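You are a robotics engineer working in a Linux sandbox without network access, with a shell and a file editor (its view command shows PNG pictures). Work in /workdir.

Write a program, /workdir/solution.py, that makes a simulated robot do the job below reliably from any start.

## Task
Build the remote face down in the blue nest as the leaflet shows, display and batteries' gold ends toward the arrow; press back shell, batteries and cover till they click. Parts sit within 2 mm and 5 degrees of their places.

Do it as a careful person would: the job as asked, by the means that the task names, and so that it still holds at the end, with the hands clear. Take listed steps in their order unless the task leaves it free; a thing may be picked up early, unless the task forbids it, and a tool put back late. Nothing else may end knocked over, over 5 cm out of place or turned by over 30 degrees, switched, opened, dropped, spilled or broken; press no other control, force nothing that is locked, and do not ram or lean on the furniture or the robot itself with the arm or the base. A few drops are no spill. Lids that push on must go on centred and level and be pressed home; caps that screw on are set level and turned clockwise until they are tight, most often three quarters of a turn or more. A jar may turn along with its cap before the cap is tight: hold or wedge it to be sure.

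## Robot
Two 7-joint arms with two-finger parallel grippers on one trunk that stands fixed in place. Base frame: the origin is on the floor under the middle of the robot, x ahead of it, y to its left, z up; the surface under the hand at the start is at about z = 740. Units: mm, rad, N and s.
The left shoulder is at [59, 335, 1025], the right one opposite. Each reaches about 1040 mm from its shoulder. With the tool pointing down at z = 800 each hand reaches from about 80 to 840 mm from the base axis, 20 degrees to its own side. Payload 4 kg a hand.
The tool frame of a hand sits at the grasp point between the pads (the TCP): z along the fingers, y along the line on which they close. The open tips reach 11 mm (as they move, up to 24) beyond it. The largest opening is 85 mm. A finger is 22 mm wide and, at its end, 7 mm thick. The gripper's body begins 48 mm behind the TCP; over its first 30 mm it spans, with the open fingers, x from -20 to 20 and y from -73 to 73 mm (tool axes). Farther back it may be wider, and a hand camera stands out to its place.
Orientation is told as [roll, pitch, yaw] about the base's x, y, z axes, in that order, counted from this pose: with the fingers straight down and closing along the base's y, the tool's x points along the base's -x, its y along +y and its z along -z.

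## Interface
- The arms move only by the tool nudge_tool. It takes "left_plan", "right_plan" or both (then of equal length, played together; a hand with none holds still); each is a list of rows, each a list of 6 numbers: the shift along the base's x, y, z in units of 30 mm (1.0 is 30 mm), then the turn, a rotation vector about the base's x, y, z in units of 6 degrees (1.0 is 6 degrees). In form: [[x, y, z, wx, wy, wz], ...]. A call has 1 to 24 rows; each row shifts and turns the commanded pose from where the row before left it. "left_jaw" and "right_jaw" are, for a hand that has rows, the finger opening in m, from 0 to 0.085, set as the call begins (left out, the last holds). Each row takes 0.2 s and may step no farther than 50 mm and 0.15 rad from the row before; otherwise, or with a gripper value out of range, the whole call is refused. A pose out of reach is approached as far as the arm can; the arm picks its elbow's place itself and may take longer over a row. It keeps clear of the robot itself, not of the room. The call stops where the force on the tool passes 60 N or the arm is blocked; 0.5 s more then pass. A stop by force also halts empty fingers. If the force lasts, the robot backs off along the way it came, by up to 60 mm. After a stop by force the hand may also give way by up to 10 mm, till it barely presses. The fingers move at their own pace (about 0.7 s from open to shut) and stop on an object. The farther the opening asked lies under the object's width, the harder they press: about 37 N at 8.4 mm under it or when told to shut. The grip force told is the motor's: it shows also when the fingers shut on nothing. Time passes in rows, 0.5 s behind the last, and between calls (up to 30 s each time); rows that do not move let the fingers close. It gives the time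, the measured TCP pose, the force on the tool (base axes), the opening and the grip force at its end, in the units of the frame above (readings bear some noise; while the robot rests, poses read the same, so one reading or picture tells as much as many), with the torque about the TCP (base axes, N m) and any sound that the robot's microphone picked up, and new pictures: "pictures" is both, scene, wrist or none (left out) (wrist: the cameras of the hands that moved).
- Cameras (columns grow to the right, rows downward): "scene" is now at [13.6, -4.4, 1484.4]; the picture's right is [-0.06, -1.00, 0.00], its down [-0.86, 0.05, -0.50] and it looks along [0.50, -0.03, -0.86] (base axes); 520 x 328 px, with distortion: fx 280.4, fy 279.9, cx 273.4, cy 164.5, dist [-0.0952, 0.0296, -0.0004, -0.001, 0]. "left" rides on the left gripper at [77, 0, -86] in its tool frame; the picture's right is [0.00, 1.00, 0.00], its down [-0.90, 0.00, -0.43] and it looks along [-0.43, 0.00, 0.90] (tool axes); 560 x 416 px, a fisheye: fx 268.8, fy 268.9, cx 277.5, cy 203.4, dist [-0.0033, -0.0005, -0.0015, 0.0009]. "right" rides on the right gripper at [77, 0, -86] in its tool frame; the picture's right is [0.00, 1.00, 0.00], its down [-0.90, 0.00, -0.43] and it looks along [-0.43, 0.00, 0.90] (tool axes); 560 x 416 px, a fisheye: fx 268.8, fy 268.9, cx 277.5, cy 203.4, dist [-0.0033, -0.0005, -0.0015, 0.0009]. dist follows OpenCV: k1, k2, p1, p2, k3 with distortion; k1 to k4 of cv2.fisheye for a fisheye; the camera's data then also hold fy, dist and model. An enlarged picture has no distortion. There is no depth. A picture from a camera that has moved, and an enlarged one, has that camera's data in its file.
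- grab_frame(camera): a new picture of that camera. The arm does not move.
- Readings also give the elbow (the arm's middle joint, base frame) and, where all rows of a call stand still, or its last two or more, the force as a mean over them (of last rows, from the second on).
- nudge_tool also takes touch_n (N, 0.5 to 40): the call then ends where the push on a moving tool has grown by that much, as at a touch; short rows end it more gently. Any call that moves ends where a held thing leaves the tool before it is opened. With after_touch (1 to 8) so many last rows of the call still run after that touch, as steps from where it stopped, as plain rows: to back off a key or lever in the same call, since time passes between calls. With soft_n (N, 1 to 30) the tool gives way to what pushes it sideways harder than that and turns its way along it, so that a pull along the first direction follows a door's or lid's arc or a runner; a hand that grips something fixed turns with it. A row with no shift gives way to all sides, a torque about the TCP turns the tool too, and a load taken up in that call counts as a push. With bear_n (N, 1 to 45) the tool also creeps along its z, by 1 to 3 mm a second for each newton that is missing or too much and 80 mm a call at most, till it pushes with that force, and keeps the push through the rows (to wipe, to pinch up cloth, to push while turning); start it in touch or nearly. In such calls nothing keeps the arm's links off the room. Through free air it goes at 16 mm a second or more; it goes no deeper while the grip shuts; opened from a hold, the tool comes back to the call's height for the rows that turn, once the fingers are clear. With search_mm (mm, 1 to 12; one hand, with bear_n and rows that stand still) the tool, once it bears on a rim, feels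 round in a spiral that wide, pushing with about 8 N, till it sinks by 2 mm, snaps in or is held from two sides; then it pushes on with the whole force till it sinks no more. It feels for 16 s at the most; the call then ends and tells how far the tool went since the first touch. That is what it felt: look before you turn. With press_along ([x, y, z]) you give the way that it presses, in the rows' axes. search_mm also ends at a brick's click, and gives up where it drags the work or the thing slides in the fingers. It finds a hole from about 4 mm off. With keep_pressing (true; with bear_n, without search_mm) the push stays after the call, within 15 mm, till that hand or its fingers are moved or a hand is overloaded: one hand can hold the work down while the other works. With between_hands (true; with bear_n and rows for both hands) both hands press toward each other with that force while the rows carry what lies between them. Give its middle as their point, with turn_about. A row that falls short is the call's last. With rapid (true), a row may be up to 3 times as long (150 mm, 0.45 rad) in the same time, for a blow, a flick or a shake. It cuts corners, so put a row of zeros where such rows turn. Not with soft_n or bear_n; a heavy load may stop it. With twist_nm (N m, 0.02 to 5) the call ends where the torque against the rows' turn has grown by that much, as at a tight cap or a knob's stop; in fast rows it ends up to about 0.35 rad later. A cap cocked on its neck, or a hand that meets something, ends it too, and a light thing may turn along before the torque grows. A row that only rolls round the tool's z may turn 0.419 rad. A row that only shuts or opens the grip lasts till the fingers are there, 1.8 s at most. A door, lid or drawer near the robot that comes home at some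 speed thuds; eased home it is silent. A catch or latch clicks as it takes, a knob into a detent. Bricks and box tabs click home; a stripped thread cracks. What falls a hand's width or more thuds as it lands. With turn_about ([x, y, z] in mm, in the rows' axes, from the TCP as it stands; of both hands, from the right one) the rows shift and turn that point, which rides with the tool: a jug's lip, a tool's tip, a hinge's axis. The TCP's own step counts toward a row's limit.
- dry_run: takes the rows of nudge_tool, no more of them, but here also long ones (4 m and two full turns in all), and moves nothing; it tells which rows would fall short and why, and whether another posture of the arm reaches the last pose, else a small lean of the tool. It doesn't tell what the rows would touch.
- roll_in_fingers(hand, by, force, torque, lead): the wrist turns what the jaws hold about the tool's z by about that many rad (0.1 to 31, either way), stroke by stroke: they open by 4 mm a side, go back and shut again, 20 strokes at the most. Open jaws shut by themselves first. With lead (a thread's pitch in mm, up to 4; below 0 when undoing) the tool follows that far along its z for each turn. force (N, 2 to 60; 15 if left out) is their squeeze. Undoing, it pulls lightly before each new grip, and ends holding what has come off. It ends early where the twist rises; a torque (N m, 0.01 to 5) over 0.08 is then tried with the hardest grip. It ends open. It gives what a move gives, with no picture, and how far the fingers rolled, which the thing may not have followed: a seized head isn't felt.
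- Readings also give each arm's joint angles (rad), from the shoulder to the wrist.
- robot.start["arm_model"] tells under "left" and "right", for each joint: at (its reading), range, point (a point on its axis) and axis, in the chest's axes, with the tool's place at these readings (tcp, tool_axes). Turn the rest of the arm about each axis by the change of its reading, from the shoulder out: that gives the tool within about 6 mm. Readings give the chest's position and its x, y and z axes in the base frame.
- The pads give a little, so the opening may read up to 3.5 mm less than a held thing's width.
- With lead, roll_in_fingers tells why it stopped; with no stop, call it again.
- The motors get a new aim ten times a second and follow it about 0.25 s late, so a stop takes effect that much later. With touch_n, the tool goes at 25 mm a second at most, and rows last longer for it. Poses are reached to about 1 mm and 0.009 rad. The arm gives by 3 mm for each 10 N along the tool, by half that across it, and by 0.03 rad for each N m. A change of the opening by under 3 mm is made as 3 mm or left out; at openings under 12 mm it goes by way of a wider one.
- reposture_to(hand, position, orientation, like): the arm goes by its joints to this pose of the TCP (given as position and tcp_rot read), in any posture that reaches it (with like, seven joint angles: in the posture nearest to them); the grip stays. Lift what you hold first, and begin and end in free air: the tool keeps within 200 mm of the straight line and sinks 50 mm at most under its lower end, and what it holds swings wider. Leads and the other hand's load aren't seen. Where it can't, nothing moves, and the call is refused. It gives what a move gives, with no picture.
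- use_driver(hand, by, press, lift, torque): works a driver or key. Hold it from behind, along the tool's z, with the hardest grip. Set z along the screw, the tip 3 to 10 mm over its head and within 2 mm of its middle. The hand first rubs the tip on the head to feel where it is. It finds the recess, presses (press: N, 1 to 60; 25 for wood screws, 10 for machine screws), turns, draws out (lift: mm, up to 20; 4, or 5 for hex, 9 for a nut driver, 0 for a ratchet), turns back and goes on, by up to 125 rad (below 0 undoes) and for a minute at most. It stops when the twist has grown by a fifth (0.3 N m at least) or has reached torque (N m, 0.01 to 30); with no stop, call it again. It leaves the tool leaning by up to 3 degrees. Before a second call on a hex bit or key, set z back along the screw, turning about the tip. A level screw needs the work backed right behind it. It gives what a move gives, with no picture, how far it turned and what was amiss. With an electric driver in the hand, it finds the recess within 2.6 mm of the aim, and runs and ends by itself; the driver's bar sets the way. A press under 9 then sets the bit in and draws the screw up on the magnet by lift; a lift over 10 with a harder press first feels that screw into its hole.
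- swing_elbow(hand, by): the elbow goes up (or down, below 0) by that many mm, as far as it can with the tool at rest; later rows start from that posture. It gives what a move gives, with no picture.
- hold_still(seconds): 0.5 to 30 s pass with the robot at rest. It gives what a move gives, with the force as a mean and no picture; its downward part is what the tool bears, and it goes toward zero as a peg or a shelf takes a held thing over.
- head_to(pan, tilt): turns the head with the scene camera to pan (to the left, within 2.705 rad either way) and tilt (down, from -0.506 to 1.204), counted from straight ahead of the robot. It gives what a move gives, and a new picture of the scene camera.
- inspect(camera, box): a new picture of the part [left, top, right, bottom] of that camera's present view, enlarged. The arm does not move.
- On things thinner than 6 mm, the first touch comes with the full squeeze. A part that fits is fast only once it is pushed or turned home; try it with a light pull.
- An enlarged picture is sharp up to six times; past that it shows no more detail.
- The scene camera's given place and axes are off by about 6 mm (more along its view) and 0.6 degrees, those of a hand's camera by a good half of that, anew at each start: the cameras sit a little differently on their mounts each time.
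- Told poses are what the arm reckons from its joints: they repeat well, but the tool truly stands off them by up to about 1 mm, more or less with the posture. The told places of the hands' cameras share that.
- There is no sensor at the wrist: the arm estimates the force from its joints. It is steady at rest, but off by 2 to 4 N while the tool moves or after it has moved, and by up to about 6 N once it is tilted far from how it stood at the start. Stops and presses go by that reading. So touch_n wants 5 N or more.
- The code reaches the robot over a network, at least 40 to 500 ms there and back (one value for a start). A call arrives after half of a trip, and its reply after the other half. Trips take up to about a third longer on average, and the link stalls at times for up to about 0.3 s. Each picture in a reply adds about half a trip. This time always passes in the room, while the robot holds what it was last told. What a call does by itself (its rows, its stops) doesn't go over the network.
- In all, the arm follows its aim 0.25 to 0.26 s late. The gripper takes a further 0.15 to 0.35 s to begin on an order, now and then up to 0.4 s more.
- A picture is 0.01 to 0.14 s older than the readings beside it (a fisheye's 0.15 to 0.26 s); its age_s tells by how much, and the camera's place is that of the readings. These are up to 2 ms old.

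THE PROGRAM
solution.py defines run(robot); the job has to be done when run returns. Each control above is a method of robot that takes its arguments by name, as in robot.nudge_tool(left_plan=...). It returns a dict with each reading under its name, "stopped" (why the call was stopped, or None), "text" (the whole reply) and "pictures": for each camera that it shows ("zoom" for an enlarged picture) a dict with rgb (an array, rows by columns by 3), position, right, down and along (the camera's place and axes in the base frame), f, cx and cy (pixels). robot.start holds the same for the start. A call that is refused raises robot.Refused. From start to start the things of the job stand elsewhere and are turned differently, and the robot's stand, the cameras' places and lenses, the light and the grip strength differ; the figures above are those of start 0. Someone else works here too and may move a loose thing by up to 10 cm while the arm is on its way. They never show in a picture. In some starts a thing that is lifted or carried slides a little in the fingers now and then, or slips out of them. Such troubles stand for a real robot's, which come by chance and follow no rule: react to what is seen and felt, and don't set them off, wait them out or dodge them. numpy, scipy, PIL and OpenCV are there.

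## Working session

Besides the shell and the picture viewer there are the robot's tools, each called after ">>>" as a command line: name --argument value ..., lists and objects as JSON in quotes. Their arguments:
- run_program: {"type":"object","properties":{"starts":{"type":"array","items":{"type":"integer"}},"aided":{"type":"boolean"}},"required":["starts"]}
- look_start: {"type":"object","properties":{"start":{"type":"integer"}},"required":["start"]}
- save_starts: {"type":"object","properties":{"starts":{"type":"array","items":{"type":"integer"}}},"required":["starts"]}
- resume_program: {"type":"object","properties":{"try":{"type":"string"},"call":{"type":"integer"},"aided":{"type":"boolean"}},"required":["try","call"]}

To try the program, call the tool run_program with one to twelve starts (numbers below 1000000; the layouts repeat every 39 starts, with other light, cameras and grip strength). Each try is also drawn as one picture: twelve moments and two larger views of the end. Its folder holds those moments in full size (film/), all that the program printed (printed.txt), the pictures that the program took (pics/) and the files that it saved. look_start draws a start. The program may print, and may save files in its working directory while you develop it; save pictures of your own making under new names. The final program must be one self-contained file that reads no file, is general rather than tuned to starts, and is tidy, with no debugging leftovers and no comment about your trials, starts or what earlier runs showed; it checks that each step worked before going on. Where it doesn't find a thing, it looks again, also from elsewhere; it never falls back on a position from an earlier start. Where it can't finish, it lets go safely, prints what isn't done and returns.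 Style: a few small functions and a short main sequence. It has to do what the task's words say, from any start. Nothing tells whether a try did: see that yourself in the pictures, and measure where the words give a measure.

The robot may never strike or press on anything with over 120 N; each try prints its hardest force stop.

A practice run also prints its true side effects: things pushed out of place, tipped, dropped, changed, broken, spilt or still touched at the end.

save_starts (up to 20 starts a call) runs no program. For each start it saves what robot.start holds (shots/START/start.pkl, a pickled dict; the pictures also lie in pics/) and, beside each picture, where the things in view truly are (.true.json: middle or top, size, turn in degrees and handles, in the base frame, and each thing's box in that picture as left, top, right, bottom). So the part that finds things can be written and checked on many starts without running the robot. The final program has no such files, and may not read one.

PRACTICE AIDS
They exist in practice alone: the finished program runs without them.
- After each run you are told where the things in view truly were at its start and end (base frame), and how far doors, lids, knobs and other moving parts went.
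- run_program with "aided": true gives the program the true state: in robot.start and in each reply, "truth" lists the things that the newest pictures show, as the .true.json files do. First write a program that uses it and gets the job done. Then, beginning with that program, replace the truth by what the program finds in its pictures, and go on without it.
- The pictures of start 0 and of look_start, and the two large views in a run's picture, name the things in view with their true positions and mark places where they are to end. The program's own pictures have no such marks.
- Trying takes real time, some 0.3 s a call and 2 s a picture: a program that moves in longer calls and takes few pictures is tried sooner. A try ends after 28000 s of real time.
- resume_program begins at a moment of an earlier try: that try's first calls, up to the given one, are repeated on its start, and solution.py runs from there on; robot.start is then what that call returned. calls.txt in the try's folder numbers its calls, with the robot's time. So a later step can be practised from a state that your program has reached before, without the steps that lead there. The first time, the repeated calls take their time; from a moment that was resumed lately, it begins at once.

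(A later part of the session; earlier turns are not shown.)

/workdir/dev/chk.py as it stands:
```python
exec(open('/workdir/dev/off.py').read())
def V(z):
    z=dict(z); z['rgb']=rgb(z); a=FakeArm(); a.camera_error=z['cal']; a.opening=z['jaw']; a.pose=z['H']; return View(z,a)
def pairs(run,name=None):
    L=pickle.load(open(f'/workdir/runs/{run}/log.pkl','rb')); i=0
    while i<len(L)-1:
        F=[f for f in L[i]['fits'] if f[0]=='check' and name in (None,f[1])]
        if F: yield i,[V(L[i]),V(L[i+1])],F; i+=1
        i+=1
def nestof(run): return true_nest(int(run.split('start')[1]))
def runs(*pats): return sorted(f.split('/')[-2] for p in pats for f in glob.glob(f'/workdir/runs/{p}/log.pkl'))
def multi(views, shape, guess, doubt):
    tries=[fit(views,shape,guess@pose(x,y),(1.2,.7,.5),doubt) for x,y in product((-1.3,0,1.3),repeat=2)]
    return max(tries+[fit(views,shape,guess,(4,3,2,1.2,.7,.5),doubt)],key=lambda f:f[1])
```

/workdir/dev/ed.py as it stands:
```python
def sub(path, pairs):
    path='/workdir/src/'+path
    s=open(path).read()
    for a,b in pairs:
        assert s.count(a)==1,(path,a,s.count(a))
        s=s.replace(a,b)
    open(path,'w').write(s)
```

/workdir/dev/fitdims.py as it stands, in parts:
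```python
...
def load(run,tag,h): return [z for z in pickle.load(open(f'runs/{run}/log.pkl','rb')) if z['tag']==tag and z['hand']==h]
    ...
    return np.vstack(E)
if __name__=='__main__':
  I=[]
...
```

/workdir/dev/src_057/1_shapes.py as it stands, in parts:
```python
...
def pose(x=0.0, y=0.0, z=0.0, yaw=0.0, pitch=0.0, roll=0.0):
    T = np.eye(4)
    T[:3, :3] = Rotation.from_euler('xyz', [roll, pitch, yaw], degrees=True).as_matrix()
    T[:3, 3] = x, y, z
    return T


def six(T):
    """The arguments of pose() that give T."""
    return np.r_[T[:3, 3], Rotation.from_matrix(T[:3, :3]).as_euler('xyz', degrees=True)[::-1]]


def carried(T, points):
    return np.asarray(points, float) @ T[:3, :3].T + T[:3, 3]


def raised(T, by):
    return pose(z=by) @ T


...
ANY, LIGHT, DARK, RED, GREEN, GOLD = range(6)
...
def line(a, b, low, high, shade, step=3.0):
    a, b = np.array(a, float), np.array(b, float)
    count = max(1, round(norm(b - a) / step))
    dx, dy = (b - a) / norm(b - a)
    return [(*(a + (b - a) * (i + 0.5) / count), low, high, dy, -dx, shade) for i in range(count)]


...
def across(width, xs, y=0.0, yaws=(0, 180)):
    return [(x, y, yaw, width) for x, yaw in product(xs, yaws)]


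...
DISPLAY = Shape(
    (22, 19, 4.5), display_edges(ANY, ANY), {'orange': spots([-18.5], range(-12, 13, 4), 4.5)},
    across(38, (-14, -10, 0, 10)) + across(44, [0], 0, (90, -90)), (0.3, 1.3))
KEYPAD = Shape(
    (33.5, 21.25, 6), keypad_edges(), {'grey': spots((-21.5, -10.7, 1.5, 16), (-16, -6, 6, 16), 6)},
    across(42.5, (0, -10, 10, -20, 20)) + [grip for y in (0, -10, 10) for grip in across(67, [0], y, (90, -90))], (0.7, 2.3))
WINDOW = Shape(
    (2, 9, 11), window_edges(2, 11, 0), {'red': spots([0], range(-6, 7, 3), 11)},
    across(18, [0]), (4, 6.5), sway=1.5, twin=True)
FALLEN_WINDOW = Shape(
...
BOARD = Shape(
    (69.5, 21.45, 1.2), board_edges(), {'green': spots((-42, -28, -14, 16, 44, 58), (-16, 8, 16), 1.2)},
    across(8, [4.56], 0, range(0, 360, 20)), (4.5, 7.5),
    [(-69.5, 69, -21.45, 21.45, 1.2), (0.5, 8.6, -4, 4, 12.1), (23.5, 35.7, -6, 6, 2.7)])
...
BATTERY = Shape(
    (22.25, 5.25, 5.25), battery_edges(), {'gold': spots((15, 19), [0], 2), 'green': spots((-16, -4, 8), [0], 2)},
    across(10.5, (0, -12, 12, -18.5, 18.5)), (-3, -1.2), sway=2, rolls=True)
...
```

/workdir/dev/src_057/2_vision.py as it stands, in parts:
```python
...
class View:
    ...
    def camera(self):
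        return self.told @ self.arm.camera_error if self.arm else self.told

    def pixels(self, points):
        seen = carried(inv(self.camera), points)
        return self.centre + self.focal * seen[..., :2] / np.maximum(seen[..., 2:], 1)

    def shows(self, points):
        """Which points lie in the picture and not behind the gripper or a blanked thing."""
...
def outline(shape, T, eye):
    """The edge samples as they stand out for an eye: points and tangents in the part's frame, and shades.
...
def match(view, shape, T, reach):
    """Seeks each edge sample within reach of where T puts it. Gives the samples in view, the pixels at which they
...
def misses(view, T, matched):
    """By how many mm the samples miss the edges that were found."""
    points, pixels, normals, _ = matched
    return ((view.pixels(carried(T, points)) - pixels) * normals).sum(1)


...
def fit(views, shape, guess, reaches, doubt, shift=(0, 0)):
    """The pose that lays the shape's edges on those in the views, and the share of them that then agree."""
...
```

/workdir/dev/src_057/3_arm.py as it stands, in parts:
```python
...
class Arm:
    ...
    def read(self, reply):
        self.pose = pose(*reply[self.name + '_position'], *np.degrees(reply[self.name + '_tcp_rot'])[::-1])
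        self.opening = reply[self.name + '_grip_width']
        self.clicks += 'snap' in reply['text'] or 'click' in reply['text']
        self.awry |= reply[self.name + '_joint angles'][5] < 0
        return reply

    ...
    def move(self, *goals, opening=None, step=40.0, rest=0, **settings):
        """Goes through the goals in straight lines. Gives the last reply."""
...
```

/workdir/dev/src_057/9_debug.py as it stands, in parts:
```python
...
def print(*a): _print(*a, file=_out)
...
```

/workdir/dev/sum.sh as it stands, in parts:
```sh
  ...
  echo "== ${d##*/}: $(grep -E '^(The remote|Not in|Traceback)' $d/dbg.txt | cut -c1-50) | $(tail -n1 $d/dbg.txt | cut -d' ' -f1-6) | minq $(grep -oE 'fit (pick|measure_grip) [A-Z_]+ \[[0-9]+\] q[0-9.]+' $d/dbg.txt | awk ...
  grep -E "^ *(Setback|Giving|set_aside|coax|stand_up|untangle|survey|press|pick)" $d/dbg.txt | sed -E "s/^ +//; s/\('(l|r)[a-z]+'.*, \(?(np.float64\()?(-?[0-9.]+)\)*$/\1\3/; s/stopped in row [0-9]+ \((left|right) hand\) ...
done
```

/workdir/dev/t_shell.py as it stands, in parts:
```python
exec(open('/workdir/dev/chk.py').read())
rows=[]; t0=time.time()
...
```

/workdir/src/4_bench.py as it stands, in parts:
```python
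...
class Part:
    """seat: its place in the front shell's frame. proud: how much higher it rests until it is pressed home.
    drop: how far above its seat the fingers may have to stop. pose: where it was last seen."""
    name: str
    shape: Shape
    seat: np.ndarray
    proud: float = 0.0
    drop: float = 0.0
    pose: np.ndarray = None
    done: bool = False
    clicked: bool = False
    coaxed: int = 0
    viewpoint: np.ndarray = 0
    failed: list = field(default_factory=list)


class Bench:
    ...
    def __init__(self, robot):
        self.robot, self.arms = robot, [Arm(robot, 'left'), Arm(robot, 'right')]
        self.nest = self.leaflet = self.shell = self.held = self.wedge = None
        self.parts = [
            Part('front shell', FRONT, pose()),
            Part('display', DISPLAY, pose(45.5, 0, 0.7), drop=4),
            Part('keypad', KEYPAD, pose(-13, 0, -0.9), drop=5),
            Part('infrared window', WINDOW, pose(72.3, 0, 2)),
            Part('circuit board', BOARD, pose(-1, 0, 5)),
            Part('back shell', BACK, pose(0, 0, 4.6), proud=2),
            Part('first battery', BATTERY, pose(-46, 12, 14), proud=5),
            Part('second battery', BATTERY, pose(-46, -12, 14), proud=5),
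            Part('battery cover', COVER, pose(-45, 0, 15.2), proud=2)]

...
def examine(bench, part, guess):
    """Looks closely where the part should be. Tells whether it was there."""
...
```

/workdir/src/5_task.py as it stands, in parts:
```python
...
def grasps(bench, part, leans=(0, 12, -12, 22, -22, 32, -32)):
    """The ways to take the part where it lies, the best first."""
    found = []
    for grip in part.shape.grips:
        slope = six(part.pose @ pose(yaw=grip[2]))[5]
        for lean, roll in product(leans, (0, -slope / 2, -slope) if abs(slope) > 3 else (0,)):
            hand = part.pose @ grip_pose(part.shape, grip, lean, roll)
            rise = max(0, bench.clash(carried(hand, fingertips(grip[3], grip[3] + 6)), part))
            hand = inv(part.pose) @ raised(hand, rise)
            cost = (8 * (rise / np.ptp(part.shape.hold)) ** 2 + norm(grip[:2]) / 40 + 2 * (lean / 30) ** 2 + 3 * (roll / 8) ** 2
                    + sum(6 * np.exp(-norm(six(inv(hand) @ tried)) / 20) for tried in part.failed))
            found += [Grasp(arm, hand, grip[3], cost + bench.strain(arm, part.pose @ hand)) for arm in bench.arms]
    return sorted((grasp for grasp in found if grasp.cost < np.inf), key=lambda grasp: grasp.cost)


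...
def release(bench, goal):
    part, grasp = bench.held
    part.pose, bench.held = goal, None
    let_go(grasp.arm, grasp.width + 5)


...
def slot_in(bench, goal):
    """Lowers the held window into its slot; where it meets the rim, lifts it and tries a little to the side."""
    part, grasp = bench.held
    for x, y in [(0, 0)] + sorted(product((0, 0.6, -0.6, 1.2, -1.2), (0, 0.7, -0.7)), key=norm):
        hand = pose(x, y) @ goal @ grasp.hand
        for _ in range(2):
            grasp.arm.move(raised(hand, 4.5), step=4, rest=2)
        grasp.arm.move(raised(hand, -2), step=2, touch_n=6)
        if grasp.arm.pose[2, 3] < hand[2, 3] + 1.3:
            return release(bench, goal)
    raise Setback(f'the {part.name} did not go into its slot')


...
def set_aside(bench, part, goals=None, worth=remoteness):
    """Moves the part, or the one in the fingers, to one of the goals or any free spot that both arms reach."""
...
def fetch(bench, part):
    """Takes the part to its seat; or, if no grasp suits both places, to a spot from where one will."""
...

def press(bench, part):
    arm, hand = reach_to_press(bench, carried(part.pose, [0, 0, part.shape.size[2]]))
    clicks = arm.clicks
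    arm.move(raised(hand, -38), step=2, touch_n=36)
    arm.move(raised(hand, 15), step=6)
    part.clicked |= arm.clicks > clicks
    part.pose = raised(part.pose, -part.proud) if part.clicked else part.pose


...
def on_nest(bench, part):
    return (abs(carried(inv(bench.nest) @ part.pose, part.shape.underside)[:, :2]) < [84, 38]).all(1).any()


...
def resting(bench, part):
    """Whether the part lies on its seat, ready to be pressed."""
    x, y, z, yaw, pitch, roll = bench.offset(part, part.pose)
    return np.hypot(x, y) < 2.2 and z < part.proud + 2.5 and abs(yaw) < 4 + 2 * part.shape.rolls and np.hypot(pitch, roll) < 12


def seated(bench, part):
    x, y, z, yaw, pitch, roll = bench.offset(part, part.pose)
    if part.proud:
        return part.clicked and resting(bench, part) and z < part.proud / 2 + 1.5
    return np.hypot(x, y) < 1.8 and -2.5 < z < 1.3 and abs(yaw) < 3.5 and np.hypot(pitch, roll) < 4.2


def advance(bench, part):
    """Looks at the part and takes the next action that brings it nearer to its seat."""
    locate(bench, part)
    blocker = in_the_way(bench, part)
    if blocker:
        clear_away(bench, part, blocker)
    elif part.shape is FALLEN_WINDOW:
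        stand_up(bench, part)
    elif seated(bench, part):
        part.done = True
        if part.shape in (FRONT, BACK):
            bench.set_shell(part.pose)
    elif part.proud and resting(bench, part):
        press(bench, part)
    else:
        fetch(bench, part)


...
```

View /tmp/m.png

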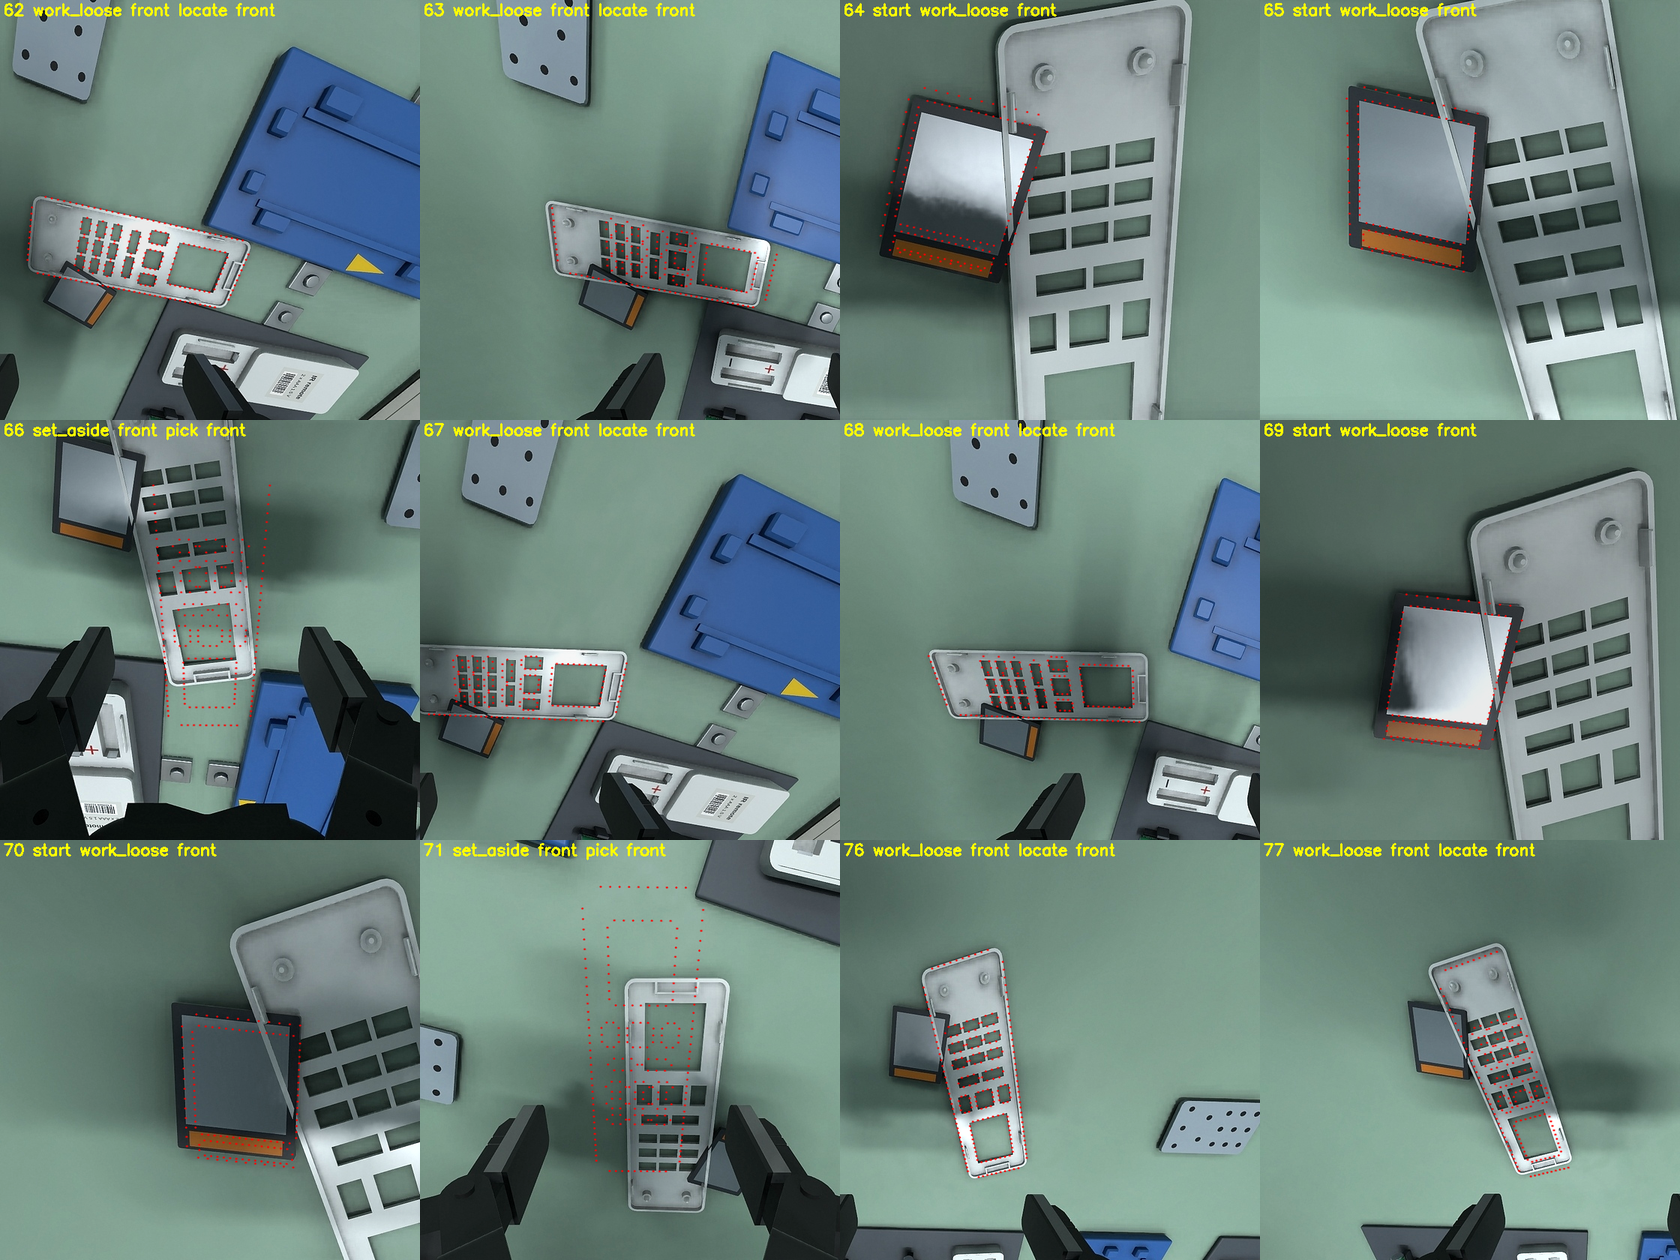

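```bash
cd /workdir; cat dev/st_window.py; python dev/st_window.py 038 039 040 041 057 058 2>&1 | cut -c1-170
```

```text
import glob,re,sys
for f in sorted(sum((glob.glob(f'/workdir/runs/{p}_start*/dbg.txt') for p in sys.argv[1:]),[])):
    L=open(f).read().split('\n'); i=0
    while i<len(L):
        if L[i].startswith('pick infrared'):
            j=i+1; blk=[]
            while j<len(L) and not L[j].startswith('locate'): blk.append(L[j]); j+=1
            while j<len(L) and '=>' not in L[j] and 'Setback' not in L[j]: j+=1
            g=re.search(r"\('(\w)\w+', array\(\[(.*?)\]",L[i]); h=[float(x) for x in g[2].split(',')]
            k=[n for n,l in enumerate(blk) if 'measure_grip' in l]
            mv=[l for l in blk[k[-1]:] if ' mv ' in l] if k else []
            ms=[(re.search(r'miss \[(.*?)\]',l)[1].split()[2]+('!' if 'stopped' in l else '')+'/'+re.search(r'F \[.*, (.*?)\]',l)[1]) for l in mv if re.search(r'miss \[',l)]
            off=re.search(r'off \[(.*?)\]',L[j]) if j<len(L) else None
            d=[re.search(r' d \[(.*?)\]',blk[n])[1].split() for n in k[::2]]
            print(f.split('/')[-2][:3]+'_'+f.split('start')[1].split('/')[0],g[1],int(h[3]),int(h[4]),'dx',[x[0] for x in d],' '.join(ms),'|',re.sub(' +',' ',off[1]) if off else L[j][:60] if j<len(L) else '')
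            i=j
        i+=1
038_10 r 0 -22 dx ['1.1', '-0.6'] 2./2.3 |  0.6 0.4 -0.3 0. -0.8 -0.1
038_12 r 0 12 dx ['-0.7', '0.3'] 0.9/1.5 |  0. 0.5 0.6 -0.8 0.1 -0.2
038_25 l 0 -12 dx ['-0.5', '0.4'] 3.6/3.9 3.4/4.5 3./4.0 | -0.8 -0.1 -0.2 1. -0.1 0.2
038_4 r 180 12 dx ['0.6', '-0.1'] 3./4.7 |  0. 0.4 0.1 0. -0.6 -0.2
038_5 r 180 12 dx ['1.3', '-0.1'] 3.7!/1.4 3.7/5.2 3.6/4.0 3.7/3.6 3.6!/1.1 3.7/5.8 -2.4/-0.2 5.3!/-0.3 |       => infrared window WINDOW [-256.4   20.6  -11.2    0.5
038_5 r 0 -12 dx ['0.3', '0.4'] 2.3/3.2 | -0.5 0.5 -0.4 -0.9 -0.1 0. 
038_6 r 0 -12 dx ['0.1', '0.4'] 2.3/3.5 | -0.3 0.6 -0.2 -0. -0.4 0. 
038_9 r 0 -12 dx ['0.2', '-0.'] 1.8/2.9 | -0.2 0.3 0. -0.5 0.2 0. 
039_13 l 0 12 dx ['-0.6', '0.5'] 0.7/4.3 | -0.3 0.1 -0. -1. 0.7 -0. 
039_15 r 0 -12 dx ['0.6', '0.5'] 1.7/3.0 | -0.3 0.4 -0.6 -0.2 -0.4 -0.3
039_17 r 0 0 dx ['0.3', '-0.4'] 1.9/2.7 | -0.2 -0.5 -0.3 -0.3 0.2 0.3
039_18 l 0 22 dx ['-0.4', '0.8'] 2.2/0.5 | -0.7 0.2 -0.2 -0.2 0.6 0.2
039_19 r 180 12 dx ['-0.1', '0.1'] 1.7/1.8 |  0.8 0.1 -0.5 -0.8 -3.2 -1.9
039_20 l 0 -22 dx ['0.4', '-0.5'] 1.6/2.5 | -0.1 -0.4 -0.5 -1. -0.4 0.1
039_21 r 180 -12 dx ['0.2', '0.1'] 2.2/2.7 | -0.5 -0.4 -0.4 0. 0.8 0. 
040_24 l 180 -32 dx ['-0.3', '0.5'] 1.8/5.4 | -0.4 -0.3 0.1 -0.9 1. -0. 
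040_28 r 0 -22 dx ['0.4', '0.'] 1.5/1.7 |  1.4 -0.2 -1.8 -0.6 -2.7 -0.2
040_28 l 0 -12 dx ['2.2', '0.2'] 0.7/1.2 | -1.2 0.7 -0.7 0.5 -1.1 0.4
040_29 l 0 -12 dx ['0.6', '0.6'] 1.7/1.7 | -0.1 0.2 0.1 0.4 -0.1 -0.1
040_31 r 0 12 dx ['-0.6', '0.5'] 1.5/1.4 | -0.4 -0.3 -0. -0.5 0.1 0.1
040_33 l 0 -12 dx ['-0.7', '-0.1'] 3./3.6 |  0.1 0. -0.1 -1.5 -0.8 -0.1
040_34 l 0 0 dx ['-0.3', '1.3'] 3.9/7.0 4.!/1.8 1.3/2.9 | -0.8 -0.9 0.1 0.9 -0. -0. 
041_1 r 0 12 dx ['-0.3', '0.3'] 1.1/1.4 |  0.1 0.4 -0.1 0.7 0.1 -0.1
041_26 l 0 0 dx ['-1.', '0.7'] 1.9/2.2 |  0.2 -0.6 0.2 -0.7 -0.6 0. 
041_27 l 0 -12 dx ['0.5', '-0.2'] 2.3/2.5 | -0. -0.3 0.2 -2.1 -0.9 0.1
041_36 r 0 12 dx ['-0.3', '0.2'] 1.7/4.1 | -0.2 -0.5 -0.1 0.4 0.4 0.3
041_37 l 0 12 dx ['-0.3', '0.1'] 2.2/3.7 | -0.8 0.2 -0.8 -1.2 -0.1 -0.3
057_101 r 180 0 dx ['0.6', '0.1'] 2.3!/2.1 |  0.2 0.2 0.1 1.1 -0.1 -0. 
057_110 l 0 12 dx ['-0.7', '0.2'] 2./2.8 | -0.4 -0.1 -0.5 -1.6 0.3 -0.3
057_86 r 180 -12 dx ['-0.4', '-0.2'] 1.9/3.2 |  0.9 0.2 -1.6 -0.8 -0.7 -0.2
057_86 l 0 -12 dx ['0.6', '0.5'] 2.9/2.5 |  29.9 -1.9 -14.3 0.7 0.3 0.7
057_92 l 180 22 dx ['0.9', '-0.2'] 1.9/4.4 |  0.2 -0.7 0.7 -0.4 -0.6 0.2
057_94 l 0 -12 dx ['0.5', '0.6'] 1.1/1.7 | -0.6 -0.1 0.4 -0. -0.8 -0.1
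058_117 r 180 22 dx ['0.1', '-0.3'] 3./2.8 |  0.2 0.4 0.3 -1.4 0.1 0.1
058_124 r 180 22 dx ['0.1', '0.1'] 0.7/3.5 | -0.1 0.4 -0.8 0.7 0.1 0. 
058_125 r 0 -12 dx ['1.2', '-0.1'] 0.7/1.5 | -0.6 0.1 -0.1 0.4 -0.5 0. 
058_69 r 0 -12 dx ['1.1', '-0.9'] 1.7/4.8 | -0.1 0.4 -0. 0.4 0. -0.3
058_74 l 0 0 dx ['0.2', '-0.'] 1.9/4.4 |  0.2 -0.2 0. -0.2 -0.8 0. 
058_77 r 0 -12 dx ['-0.1', '0.4'] 1.9/3.4 |  0. 0.5 0.1 1.2 -0.7 0. 
058_89 r 180 -12 dx ['-0.4', '1.8'] 2.4/2.5 2.4/3.8 5.1!/2.1 5.!/2.5 4.8/5.7 2.2/3.8 | -0.2 -0. -0. -0.7 0.7 0.1
```

```bash
cd /workdir && cat > dev/wcrop.py <<'E'
"""wcrop.py RUN... : the two grip looks of the window, cropped"""
import sys
exec(open('/workdir/dev/chk.py').read())
out=[]; w=400; mm=36
for run in sys.argv[1:]:
    L=pickle.load(open(f'/workdir/runs/{run}/log.pkl','rb'))
    idx=[i for i,z in enumerate(L) if any(f[0]=='measure_grip' and f[1]=='WINDOW' for f in z['fits'])][:2]
    for i in idx:
        v=V(L[i]); who,n,T,q,g=[f for f in L[i]['fits'] if f[0]=='measure_grip'][0]
        c=v.pixels(carried(T,[0,0,6])); r=mm/2*v.focal/carried(inv(v.camera),T[:3,3])[2]; k=w/2/r
        M=np.float32([[k,0,w/2-k*c[0]],[0,k,w/2-k*c[1]]])
        im=cv2.warpAffine(np.clip((v.rgb/np.percentile(v.rgb,99.5))**.6*245,0,255).astype(np.uint8),M,(w,w),flags=cv2.INTER_CUBIC)
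        P=carried(T,outline(WINDOW,T,v.camera[:3,3])[0])
        for u in (v.pixels(P[v.shows(P)])-c)*k+w/2: cv2.circle(im,(int(u[0]*16),int(u[1]*16)),20,(0,255,255),-1,cv2.LINE_AA,4)
        cv2.putText(im,f"{run[:3]}_{run[9:]} {i} {q:.2f} {six(inv(g)@T)[0]:.1f}",(4,20),0,0.6,(255,255,0),2); out.append(im)
mos(out,'/tmp/m.png',4,w)
E
python dev/wcrop.py 058_start89 058_start69 040_start34 058_start77 039_start18 041_start26
```

```text
(no output)
```

View /tmp/m.png

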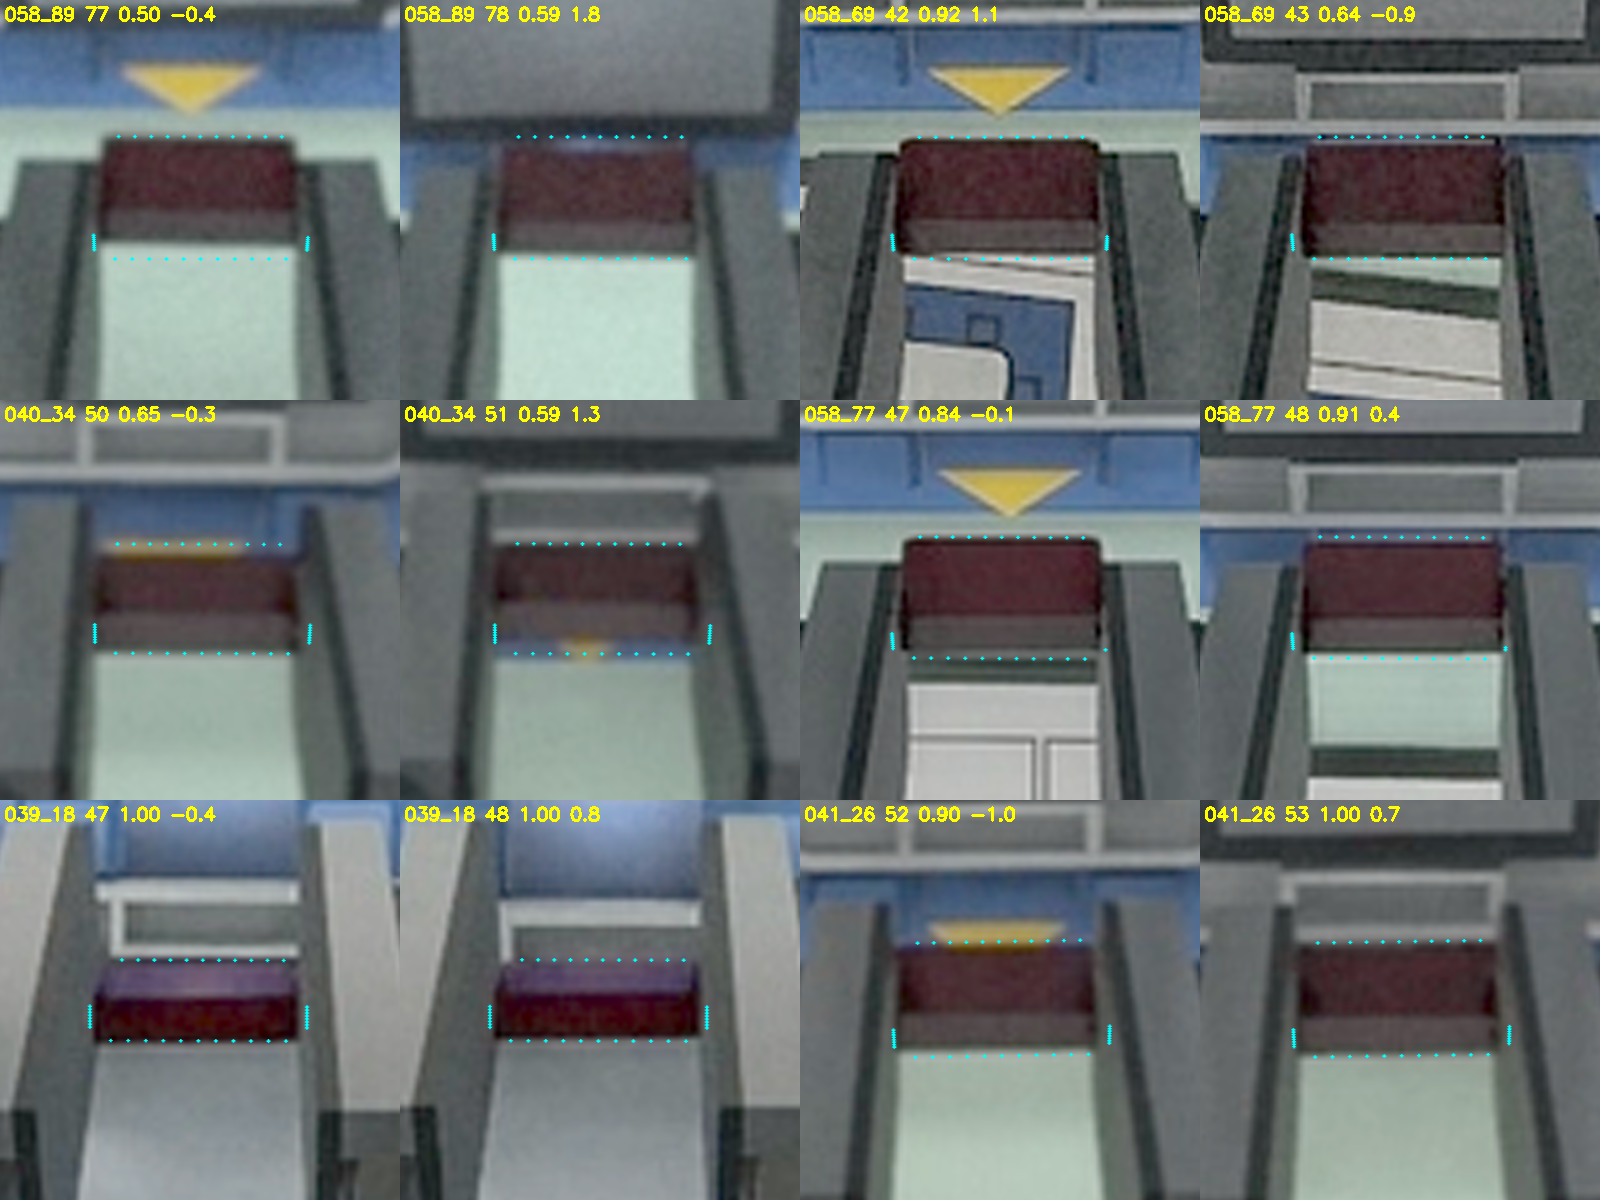

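```bash
cd /workdir && cat > dev/t_wheld.py <<'E'
exec(open('/workdir/dev/chk.py').read())
import os
if not os.path.exists('/tmp/wheld.pkl'):
    D=[]
    for run in runs('03[89]_*','04[01]_*','05[78]_*'):
        L=pickle.load(open(f'/workdir/runs/{run}/log.pkl','rb'))
        idx=[i for i,z in enumerate(L) if any(f[0]=='measure_grip' and f[1]=='WINDOW' for f in z['fits'])][:2]
        if len(idx)==2: D.append((run,[L[i] for i in idx]))
    pickle.dump(D,open('/tmp/wheld.pkl','wb'))
D=pickle.load(open('/tmp/wheld.pkl','rb'))
def longs(half,lo,hi): return np.array([s for side in (1,-1) for s in line((half*side,-7*side),(half*side,7*side),lo,hi,RED,1.0)])
if __name__=='__main__':
  R=[]
  for run,zs in D:
    g0=[f for f in zs[0]['fits'] if f[0]=='measure_grip'][0][4]; rel=inv(zs[0]['H'])@g0; row=[]
    for z in zs:
        v=V(z); T=z['H']@rel
        S=replace(WINDOW,edges=longs(2,0,11))
        T=fit([v],S,T,(2,2),(1.5,.7,.01,1.5,.01,.01))[0]
        m=match(v,S,T,2); e=misses(v,T,m); P=m[0]
        eye=carried(inv(T),v.camera[:3,3]); th=np.degrees(np.arctan2(abs(eye[0]),eye[2]))
        lo,hi=np.median(e[P[:,2]<5]),np.median(e[P[:,2]>5])
        row.append((th,lo,hi,six(inv(z['H']@rel)@T)[0]))
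    print(run,' | '.join(f'th{t:.0f} lo{a:.2f} hi{b:.2f} sum{a+b:.2f} x{x:.2f}' for t,a,b,x in row)); R+=row
E
python dev/t_wheld.py
```

```text
038_start10 th54 lo-0.27 hi-0.23 sum-0.50 x1.07 | th54 lo0.84 hi0.18 sum1.03 x-0.10
038_start12 th24 lo-0.03 hi-0.05 sum-0.08 x-0.69 | th24 lo-0.26 hi-0.29 sum-0.55 x-0.37
038_start25 th43 lo-0.29 hi-0.37 sum-0.66 x-0.69 | th43 lo-0.23 hi-0.28 sum-0.51 x-0.17
038_start4 th24 lo-0.16 hi-0.19 sum-0.36 x0.62 | th24 lo-0.31 hi-0.33 sum-0.64 x0.49
038_start5 th23 lo-0.17 hi-0.22 sum-0.39 x1.38 | th24 lo-0.29 hi-0.47 sum-0.76 x1.19
038_start6 th46 lo-0.23 hi-0.38 sum-0.61 x0.04 | th46 lo-0.41 hi-0.42 sum-0.83 x0.44
038_start9 th42 lo-0.30 hi-0.31 sum-0.61 x0.13 | th42 lo-0.37 hi-0.45 sum-0.82 x-0.02
039_start13 th24 lo0.33 hi-0.05 sum0.28 x-0.55 | th24 lo-0.16 hi-0.20 sum-0.36 x-0.13
039_start15 th42 lo-0.26 hi-0.74 sum-1.01 x0.48 | th42 lo-0.33 hi-0.29 sum-0.62 x0.87
039_start17 th33 lo-0.40 hi-0.40 sum-0.80 x0.23 | th33 lo-0.32 hi-0.36 sum-0.67 x-0.23
039_start18 th15 lo0.25 hi0.24 sum0.49 x-0.40 | th15 lo-0.15 hi-0.11 sum-0.25 x0.34
039_start19 th24 lo-0.16 hi-0.17 sum-0.33 x-0.03 | th24 lo-0.27 hi-0.32 sum-0.60 x0.11
039_start20 th52 lo-0.21 hi-0.23 sum-0.44 x0.35 | th52 lo-0.39 hi-0.18 sum-0.57 x0.32
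039_start21 th42 lo-0.38 hi-1.16 sum-1.54 x0.56 | th42 lo-0.27 hi-0.37 sum-0.64 x0.48
040_start24 th63 lo-0.25 hi-0.40 sum-0.66 x0.04 | th63 lo-0.14 hi-0.25 sum-0.38 x0.59
040_start28 th51 lo-0.14 hi-0.15 sum-0.29 x0.37 | th51 lo-0.28 hi-0.26 sum-0.53 x0.28
040_start29 th42 lo-0.29 hi-0.28 sum-0.56 x0.49 | th42 lo-0.44 hi-0.40 sum-0.84 x0.96
040_start31 th24 lo0.15 hi-0.00 sum0.15 x-0.64 | th24 lo-0.38 hi-0.45 sum-0.84 x-0.04
040_start33 th42 lo-0.33 hi-0.45 sum-0.78 x-1.06 | th43 lo-0.45 hi-0.54 sum-0.98 x-1.00
040_start34 th32 lo0.41 hi-0.79 sum-0.39 x-0.53 | th32 lo-0.45 hi-0.74 sum-1.19 x0.57
041_start1 th25 lo0.18 hi0.12 sum0.30 x-0.32 | th25 lo-0.19 hi-0.21 sum-0.40 x-0.07
041_start26 th35 lo-0.31 hi-0.36 sum-0.66 x-1.12 | th35 lo-0.05 hi-0.06 sum-0.10 x-0.30
041_start27 th42 lo-0.42 hi-0.44 sum-0.85 x0.21 | th42 lo-0.56 hi-1.23 sum-1.79 x0.36
041_start36 th24 lo0.09 hi-0.02 sum0.07 x-0.26 | th24 lo-0.34 hi-0.35 sum-0.68 x-0.13
041_start37 th25 lo-0.48 hi-0.44 sum-0.92 x0.18 | th25 lo-0.30 hi-0.31 sum-0.61 x-0.17
057_start101 th34 lo-0.31 hi-0.34 sum-0.65 x0.70 | th34 lo-0.30 hi-0.35 sum-0.65 x0.78
057_start110 th25 lo-0.03 hi-0.04 sum-0.07 x-0.67 | th25 lo-0.16 hi-0.16 sum-0.32 x-0.46
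057_start86 th43 lo-0.32 hi-0.33 sum-0.65 x-0.25 | th43 lo-0.39 hi-0.42 sum-0.82 x-0.35
057_start92 th16 lo0.22 hi0.25 sum0.47 x0.90 | th17 lo-0.48 hi-0.48 sum-0.96 x0.22
057_start94 th42 lo-0.33 hi-0.34 sum-0.68 x0.42 | th42 lo-0.61 hi-0.59 sum-1.20 x0.72
058_start117 th15 lo0.42 hi0.10 sum0.52 x-0.04 | th15 lo-0.03 hi-0.08 sum-0.10 x-0.19
058_start124 th15 lo-0.05 hi-0.07 sum-0.12 x0.09 | th15 lo-0.03 hi-0.04 sum-0.07 x0.16
058_start125 th44 lo-0.39 hi-0.42 sum-0.81 x1.00 | th44 lo-0.40 hi-0.38 sum-0.78 x0.78
058_start69 th42 lo-0.25 hi-0.34 sum-0.59 x1.02 | th42 lo-0.79 hi-0.33 sum-1.12 x0.58
058_start74 th33 lo0.89 hi0.25 sum1.13 x-0.12 | th33 lo-0.30 hi-0.27 sum-0.56 x0.14
058_start77 th42 lo0.01 hi0.10 sum0.11 x-0.17 | th42 lo-0.35 hi-0.27 sum-0.62 x0.17
058_start89 th43 lo-0.47 hi-1.27 sum-1.74 x0.20 | th43 lo-1.09 hi-1.56 sum-2.66 x1.02
```

```bash
cd /workdir && cat > dev/t_wheld2.py <<'E'
__name__='x'
exec(open('/workdir/dev/t_wheld.py').read())
def wedges(half,height,r):
    found=[]
    for side in (1,-1):
        found+=line(((half-r)*side,-8*side),((half-r)*side,8*side),r,height-r,RED,1.5)
    return np.array(found)
def run_one(S,zs,reaches,mode):
    g0=[f for f in zs[0]['fits'] if f[0]=='measure_grip'][0][4]; rel0=rel=inv(zs[0]['H'])@g0; xs=[];qs=[]
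    for z in zs:
        v=V(z); guess=z['H']@rel; sway=1.5/8
        if mode=='multi':
            seen,q=max((fit([v],S,guess,reaches,(1.5,.7,.3,1.5,sway,sway/2),(s,0)) for s in (0,.8,-.8,1.6,-1.6)),key=lambda f:f[1])
        else: seen,q=fit([v],S,guess,reaches,(1.5,.7,.3,1.5,sway,sway/2))
        rel=inv(z['H'])@seen; xs.append(six(inv(rel0)@rel)[0]); qs.append(q)
    return xs,qs
for r in (0,.2,.3):
  for reaches,mode in (((2,1.2,.7,.5),''),((2,1.2,.7),''),((1.2,.7,.5),'multi'),((.7,.5),'multi')):
    S=replace(WINDOW,edges=wedges(2,11,r)); res=[run_one(S,zs,reaches,mode) for run,zs in D]
    d=np.array([x[1]-x[0] for x,q in res]); q=np.array([q for x,q in res])
    print(r,reaches,mode,'rms',d.std().round(2),'mean',d.mean().round(2),'n>.7',(abs(d)>.7).sum(),'q',q.mean(0).round(2),[(D[i][0][4:],d[i].round(1)) for i in np.argsort(-abs(d))[:4]])
E
python dev/t_wheld2.py | sed 's/np.float64//g'
```

```text
0 (2, 1.2, 0.7, 0.5)  rms 0.51 mean 0.21 n>.7 5 q [0.86 0.79] [('start34', (2.2)), ('start69', (-1.0)), ('start94', (1.0)), ('start18', (0.8))]
0 (2, 1.2, 0.7)  rms 0.49 mean 0.23 n>.7 6 q [0.87 0.8 ] [('start34', (1.9)), ('start89', (1.1)), ('start69', (-0.9)), ('start94', (0.9))]
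0 (1.2, 0.7, 0.5) multi rms 0.5 mean 0.15 n>.7 6 q [0.87 0.8 ] [('start34', (1.4)), ('start89', (-1.1)), ('start94', (1.0)), ('start69', (-1.0))]
0 (0.7, 0.5) multi rms 0.5 mean 0.18 n>.7 5 q [0.88 0.83] [('start34', (2.1)), ('start94', (1.0)), ('start69', (-1.0)), ('start18', (0.8))]
0.2 (2, 1.2, 0.7, 0.5)  rms 0.35 mean 0.13 n>.7 3 q [0.86 0.9 ] [('start89', (1.0)), ('start77', (0.7)), ('start26', (0.7)), ('start18', (0.6))]
0.2 (2, 1.2, 0.7)  rms 0.36 mean 0.13 n>.7 3 q [0.86 0.9 ] [('start89', (1.1)), ('start26', (0.7)), ('start18', (0.7)), ('start77', (0.6))]
0.2 (1.2, 0.7, 0.5) multi rms 0.32 mean 0.12 n>.7 3 q [0.88 0.91] [('start18', (0.8)), ('start77', (0.7)), ('start26', (0.7)), ('start24', (0.6))]
0.2 (0.7, 0.5) multi rms 0.35 mean 0.13 n>.7 2 q [0.89 0.93] [('start18', (1.1)), ('start26', (0.8)), ('start77', (0.7)), ('start24', (0.5))]
0.3 (2, 1.2, 0.7, 0.5)  rms 0.33 mean 0.1 n>.7 1 q [0.86 0.91] [('start77', (0.9)), ('start24', (0.6)), ('start15', (0.6)), ('start6', (0.6))]
0.3 (2, 1.2, 0.7)  rms 0.33 mean 0.12 n>.7 1 q [0.85 0.92] [('start77', (0.8)), ('start26', (0.6)), ('start18', (0.6)), ('start6', (0.6))]
0.3 (1.2, 0.7, 0.5) multi rms 0.32 mean 0.09 n>.7 1 q [0.88 0.94] [('start77', (0.9)), ('start24', (0.6)), ('start15', (0.6)), ('start6', (0.5))]
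0.3 (0.7, 0.5) multi rms 0.33 mean 0.1 n>.7 2 q [0.89 0.95] [('start77', (0.9)), ('start26', (0.7)), ('start24', (0.6)), ('start15', (0.5))]
```

```bash
cd /workdir && cat > /tmp/e.py <<'E'
exec(open('dev/ed.py').read())
sub('1_shapes.py',[
('''    found = []
    for side in (1, -1):
        found += line((half * side, -8 * side), (half * side, 8 * side), 0, height, RED, 1.5)
''','''    """Its edges are rounded, so its outline runs a little inside its corners."""
    found = []
    for side in (1, -1):
        found += line(((half - 0.27) * side, -8 * side), ((half - 0.27) * side, 8 * side), 0.27, height - 0.27, RED, 1.5)
'''),
("across(18, [0]), (4, 6.5),","across(18, [0]), (5.5, 7.5),"),
])
sub('4_bench.py',[
('''    drop: how far above its seat the fingers may have to stop. pose: where it was last seen."""''',
 '''    drop: how far above its seat the fingers may have to stop. covers: the shapes that it hides or shuts in.
    pose: where it was last seen."""'''),
('''    drop: float = 0.0
    pose: np.ndarray = None
''','''    drop: float = 0.0
    covers: tuple = ()
    pose: np.ndarray = None
'''),
('''    coaxed: int = 0
''','''    coaxed: int = 0
    reseated: int = 0
'''),
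("BOARD, pose(-1, 0, 5)),","BOARD, pose(-1, 0, 5), covers=(DISPLAY, KEYPAD, WINDOW)),"),
("BACK, pose(0, 0, 4.6), proud=2),","BACK, pose(0, 0, 4.6), proud=2, covers=(WINDOW, BOARD)),"),
("COVER, pose(-45, 0, 15.2), proud=2)]","COVER, pose(-45, 0, 15.2), proud=2, covers=(BATTERY,))]"),
])
sub('5_task.py',[
('''tries a little to the side."""
    part, grasp = bench.held
''','''tries a little to the side.
    The hand is eased off before it opens, as a push on the very end of the shell would tip it."""
    part, grasp = bench.held
'''),
('''        if grasp.arm.pose[2, 3] < hand[2, 3] + 1.3:
            return release(bench, goal)
''','''        height = grasp.arm.pose[2, 3] - hand[2, 3]
        if height < 1.3:
            grasp.arm.move(raised(hand, height), step=2, touch_n=6)
            return release(bench, goal)
'''),
('''def advance(bench, part):
''','''def ready_for(bench, part):
    """Looks whether what the part is to cover is still in its seat."""
    covered = [other for other in bench.parts if other.shape in part.covers]
    for other in covered:
        other.done = examine(bench, other, other.pose) and seated(bench, other)
    return all(other.done for other in covered)


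def reseat(bench, part):
    """Sets a part that lies askew on the nest in anew. If that does not help, it is taken off, to show what is under it."""
    part.reseated += 1
    (set_aside if part.covers and part.reseated % 3 == 0 else fetch)(bench, part)


def advance(bench, part):
'''),
('''        press(bench, part)
    else:
        fetch(bench, part)
''','''        press(bench, part)
    elif on_nest(bench, part):
        reseat(bench, part)
    elif ready_for(bench, part):
        fetch(bench, part)
'''),
])
E
python /tmp/e.py; grep -n "def press" -A9 src/5_task.py
```

```text
212:def press(bench, part):
213-    arm, hand = reach_to_press(bench, carried(part.pose, [0, 0, part.shape.size[2]]))
214-    clicks = arm.clicks
215-    arm.move(raised(hand, -38), step=2, touch_n=36)
216-    arm.move(raised(hand, 15), step=6)
217-    part.clicked |= arm.clicks > clicks
218-    part.pose = raised(part.pose, -part.proud) if part.clicked else part.pose
219-
220-
221-def slide(bench, part, goal, x=0):
```

```bash
cd /workdir && cat > /tmp/e.py <<'E'
exec(open('dev/ed.py').read())
sub('5_task.py',[
('''def reseat(bench, part):
    """Sets a part that lies askew on the nest in anew. If that does not help, it is taken off, to show what is under it."""
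    part.reseated += 1
    (set_aside if part.covers and part.reseated % 3 == 0 else fetch)(bench, part)
''','''def settle(bench, part):
    """Presses a part on the nest home or sets it in anew. If that will not do, takes it off, to see what is under it."""
    part.settled += 1
    if (part.covers or part.proud) and not part.clicked and part.settled % 4 == 0:
        set_aside(bench, part)
    elif part.proud and resting(bench, part):
        press(bench, part)
    else:
        fetch(bench, part)
'''),
('''    elif part.proud and resting(bench, part):
        press(bench, part)
    elif on_nest(bench, part):
        reseat(bench, part)
''','''    elif on_nest(bench, part):
        settle(bench, part)
'''),
('''    clicks = arm.clicks
    arm.move(raised(hand, -38), step=2, touch_n=36)
    arm.move(raised(hand, 15), step=6)
    part.clicked |= arm.clicks > clicks
''','''    arm.move(raised(hand, -38), step=2, touch_n=36)
    arm.move(raised(hand, 15), step=6)
    part.clicked |= sum(arm.clicks for arm in bench.arms) > sum(other.clicked for other in bench.parts)
'''),
])
sub('4_bench.py',[("reseated: int = 0","settled: int = 0")])
E
grep -h -o "heard[^']*'" runs/05[78]_*/dbg.txt | sort | uniq -c; for d in runs/05[78]_* runs/04[01]_*; do grep -c "snap\|click" $d/dbg.txt; done | tr '\n' ' '
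```

```text
     40 heard: snap'
4 4 0 0 0 4 4 4 4 4 0 4 4 4 4 0 4 4 4 4 4 4 4 4 0 4 4 0 
```

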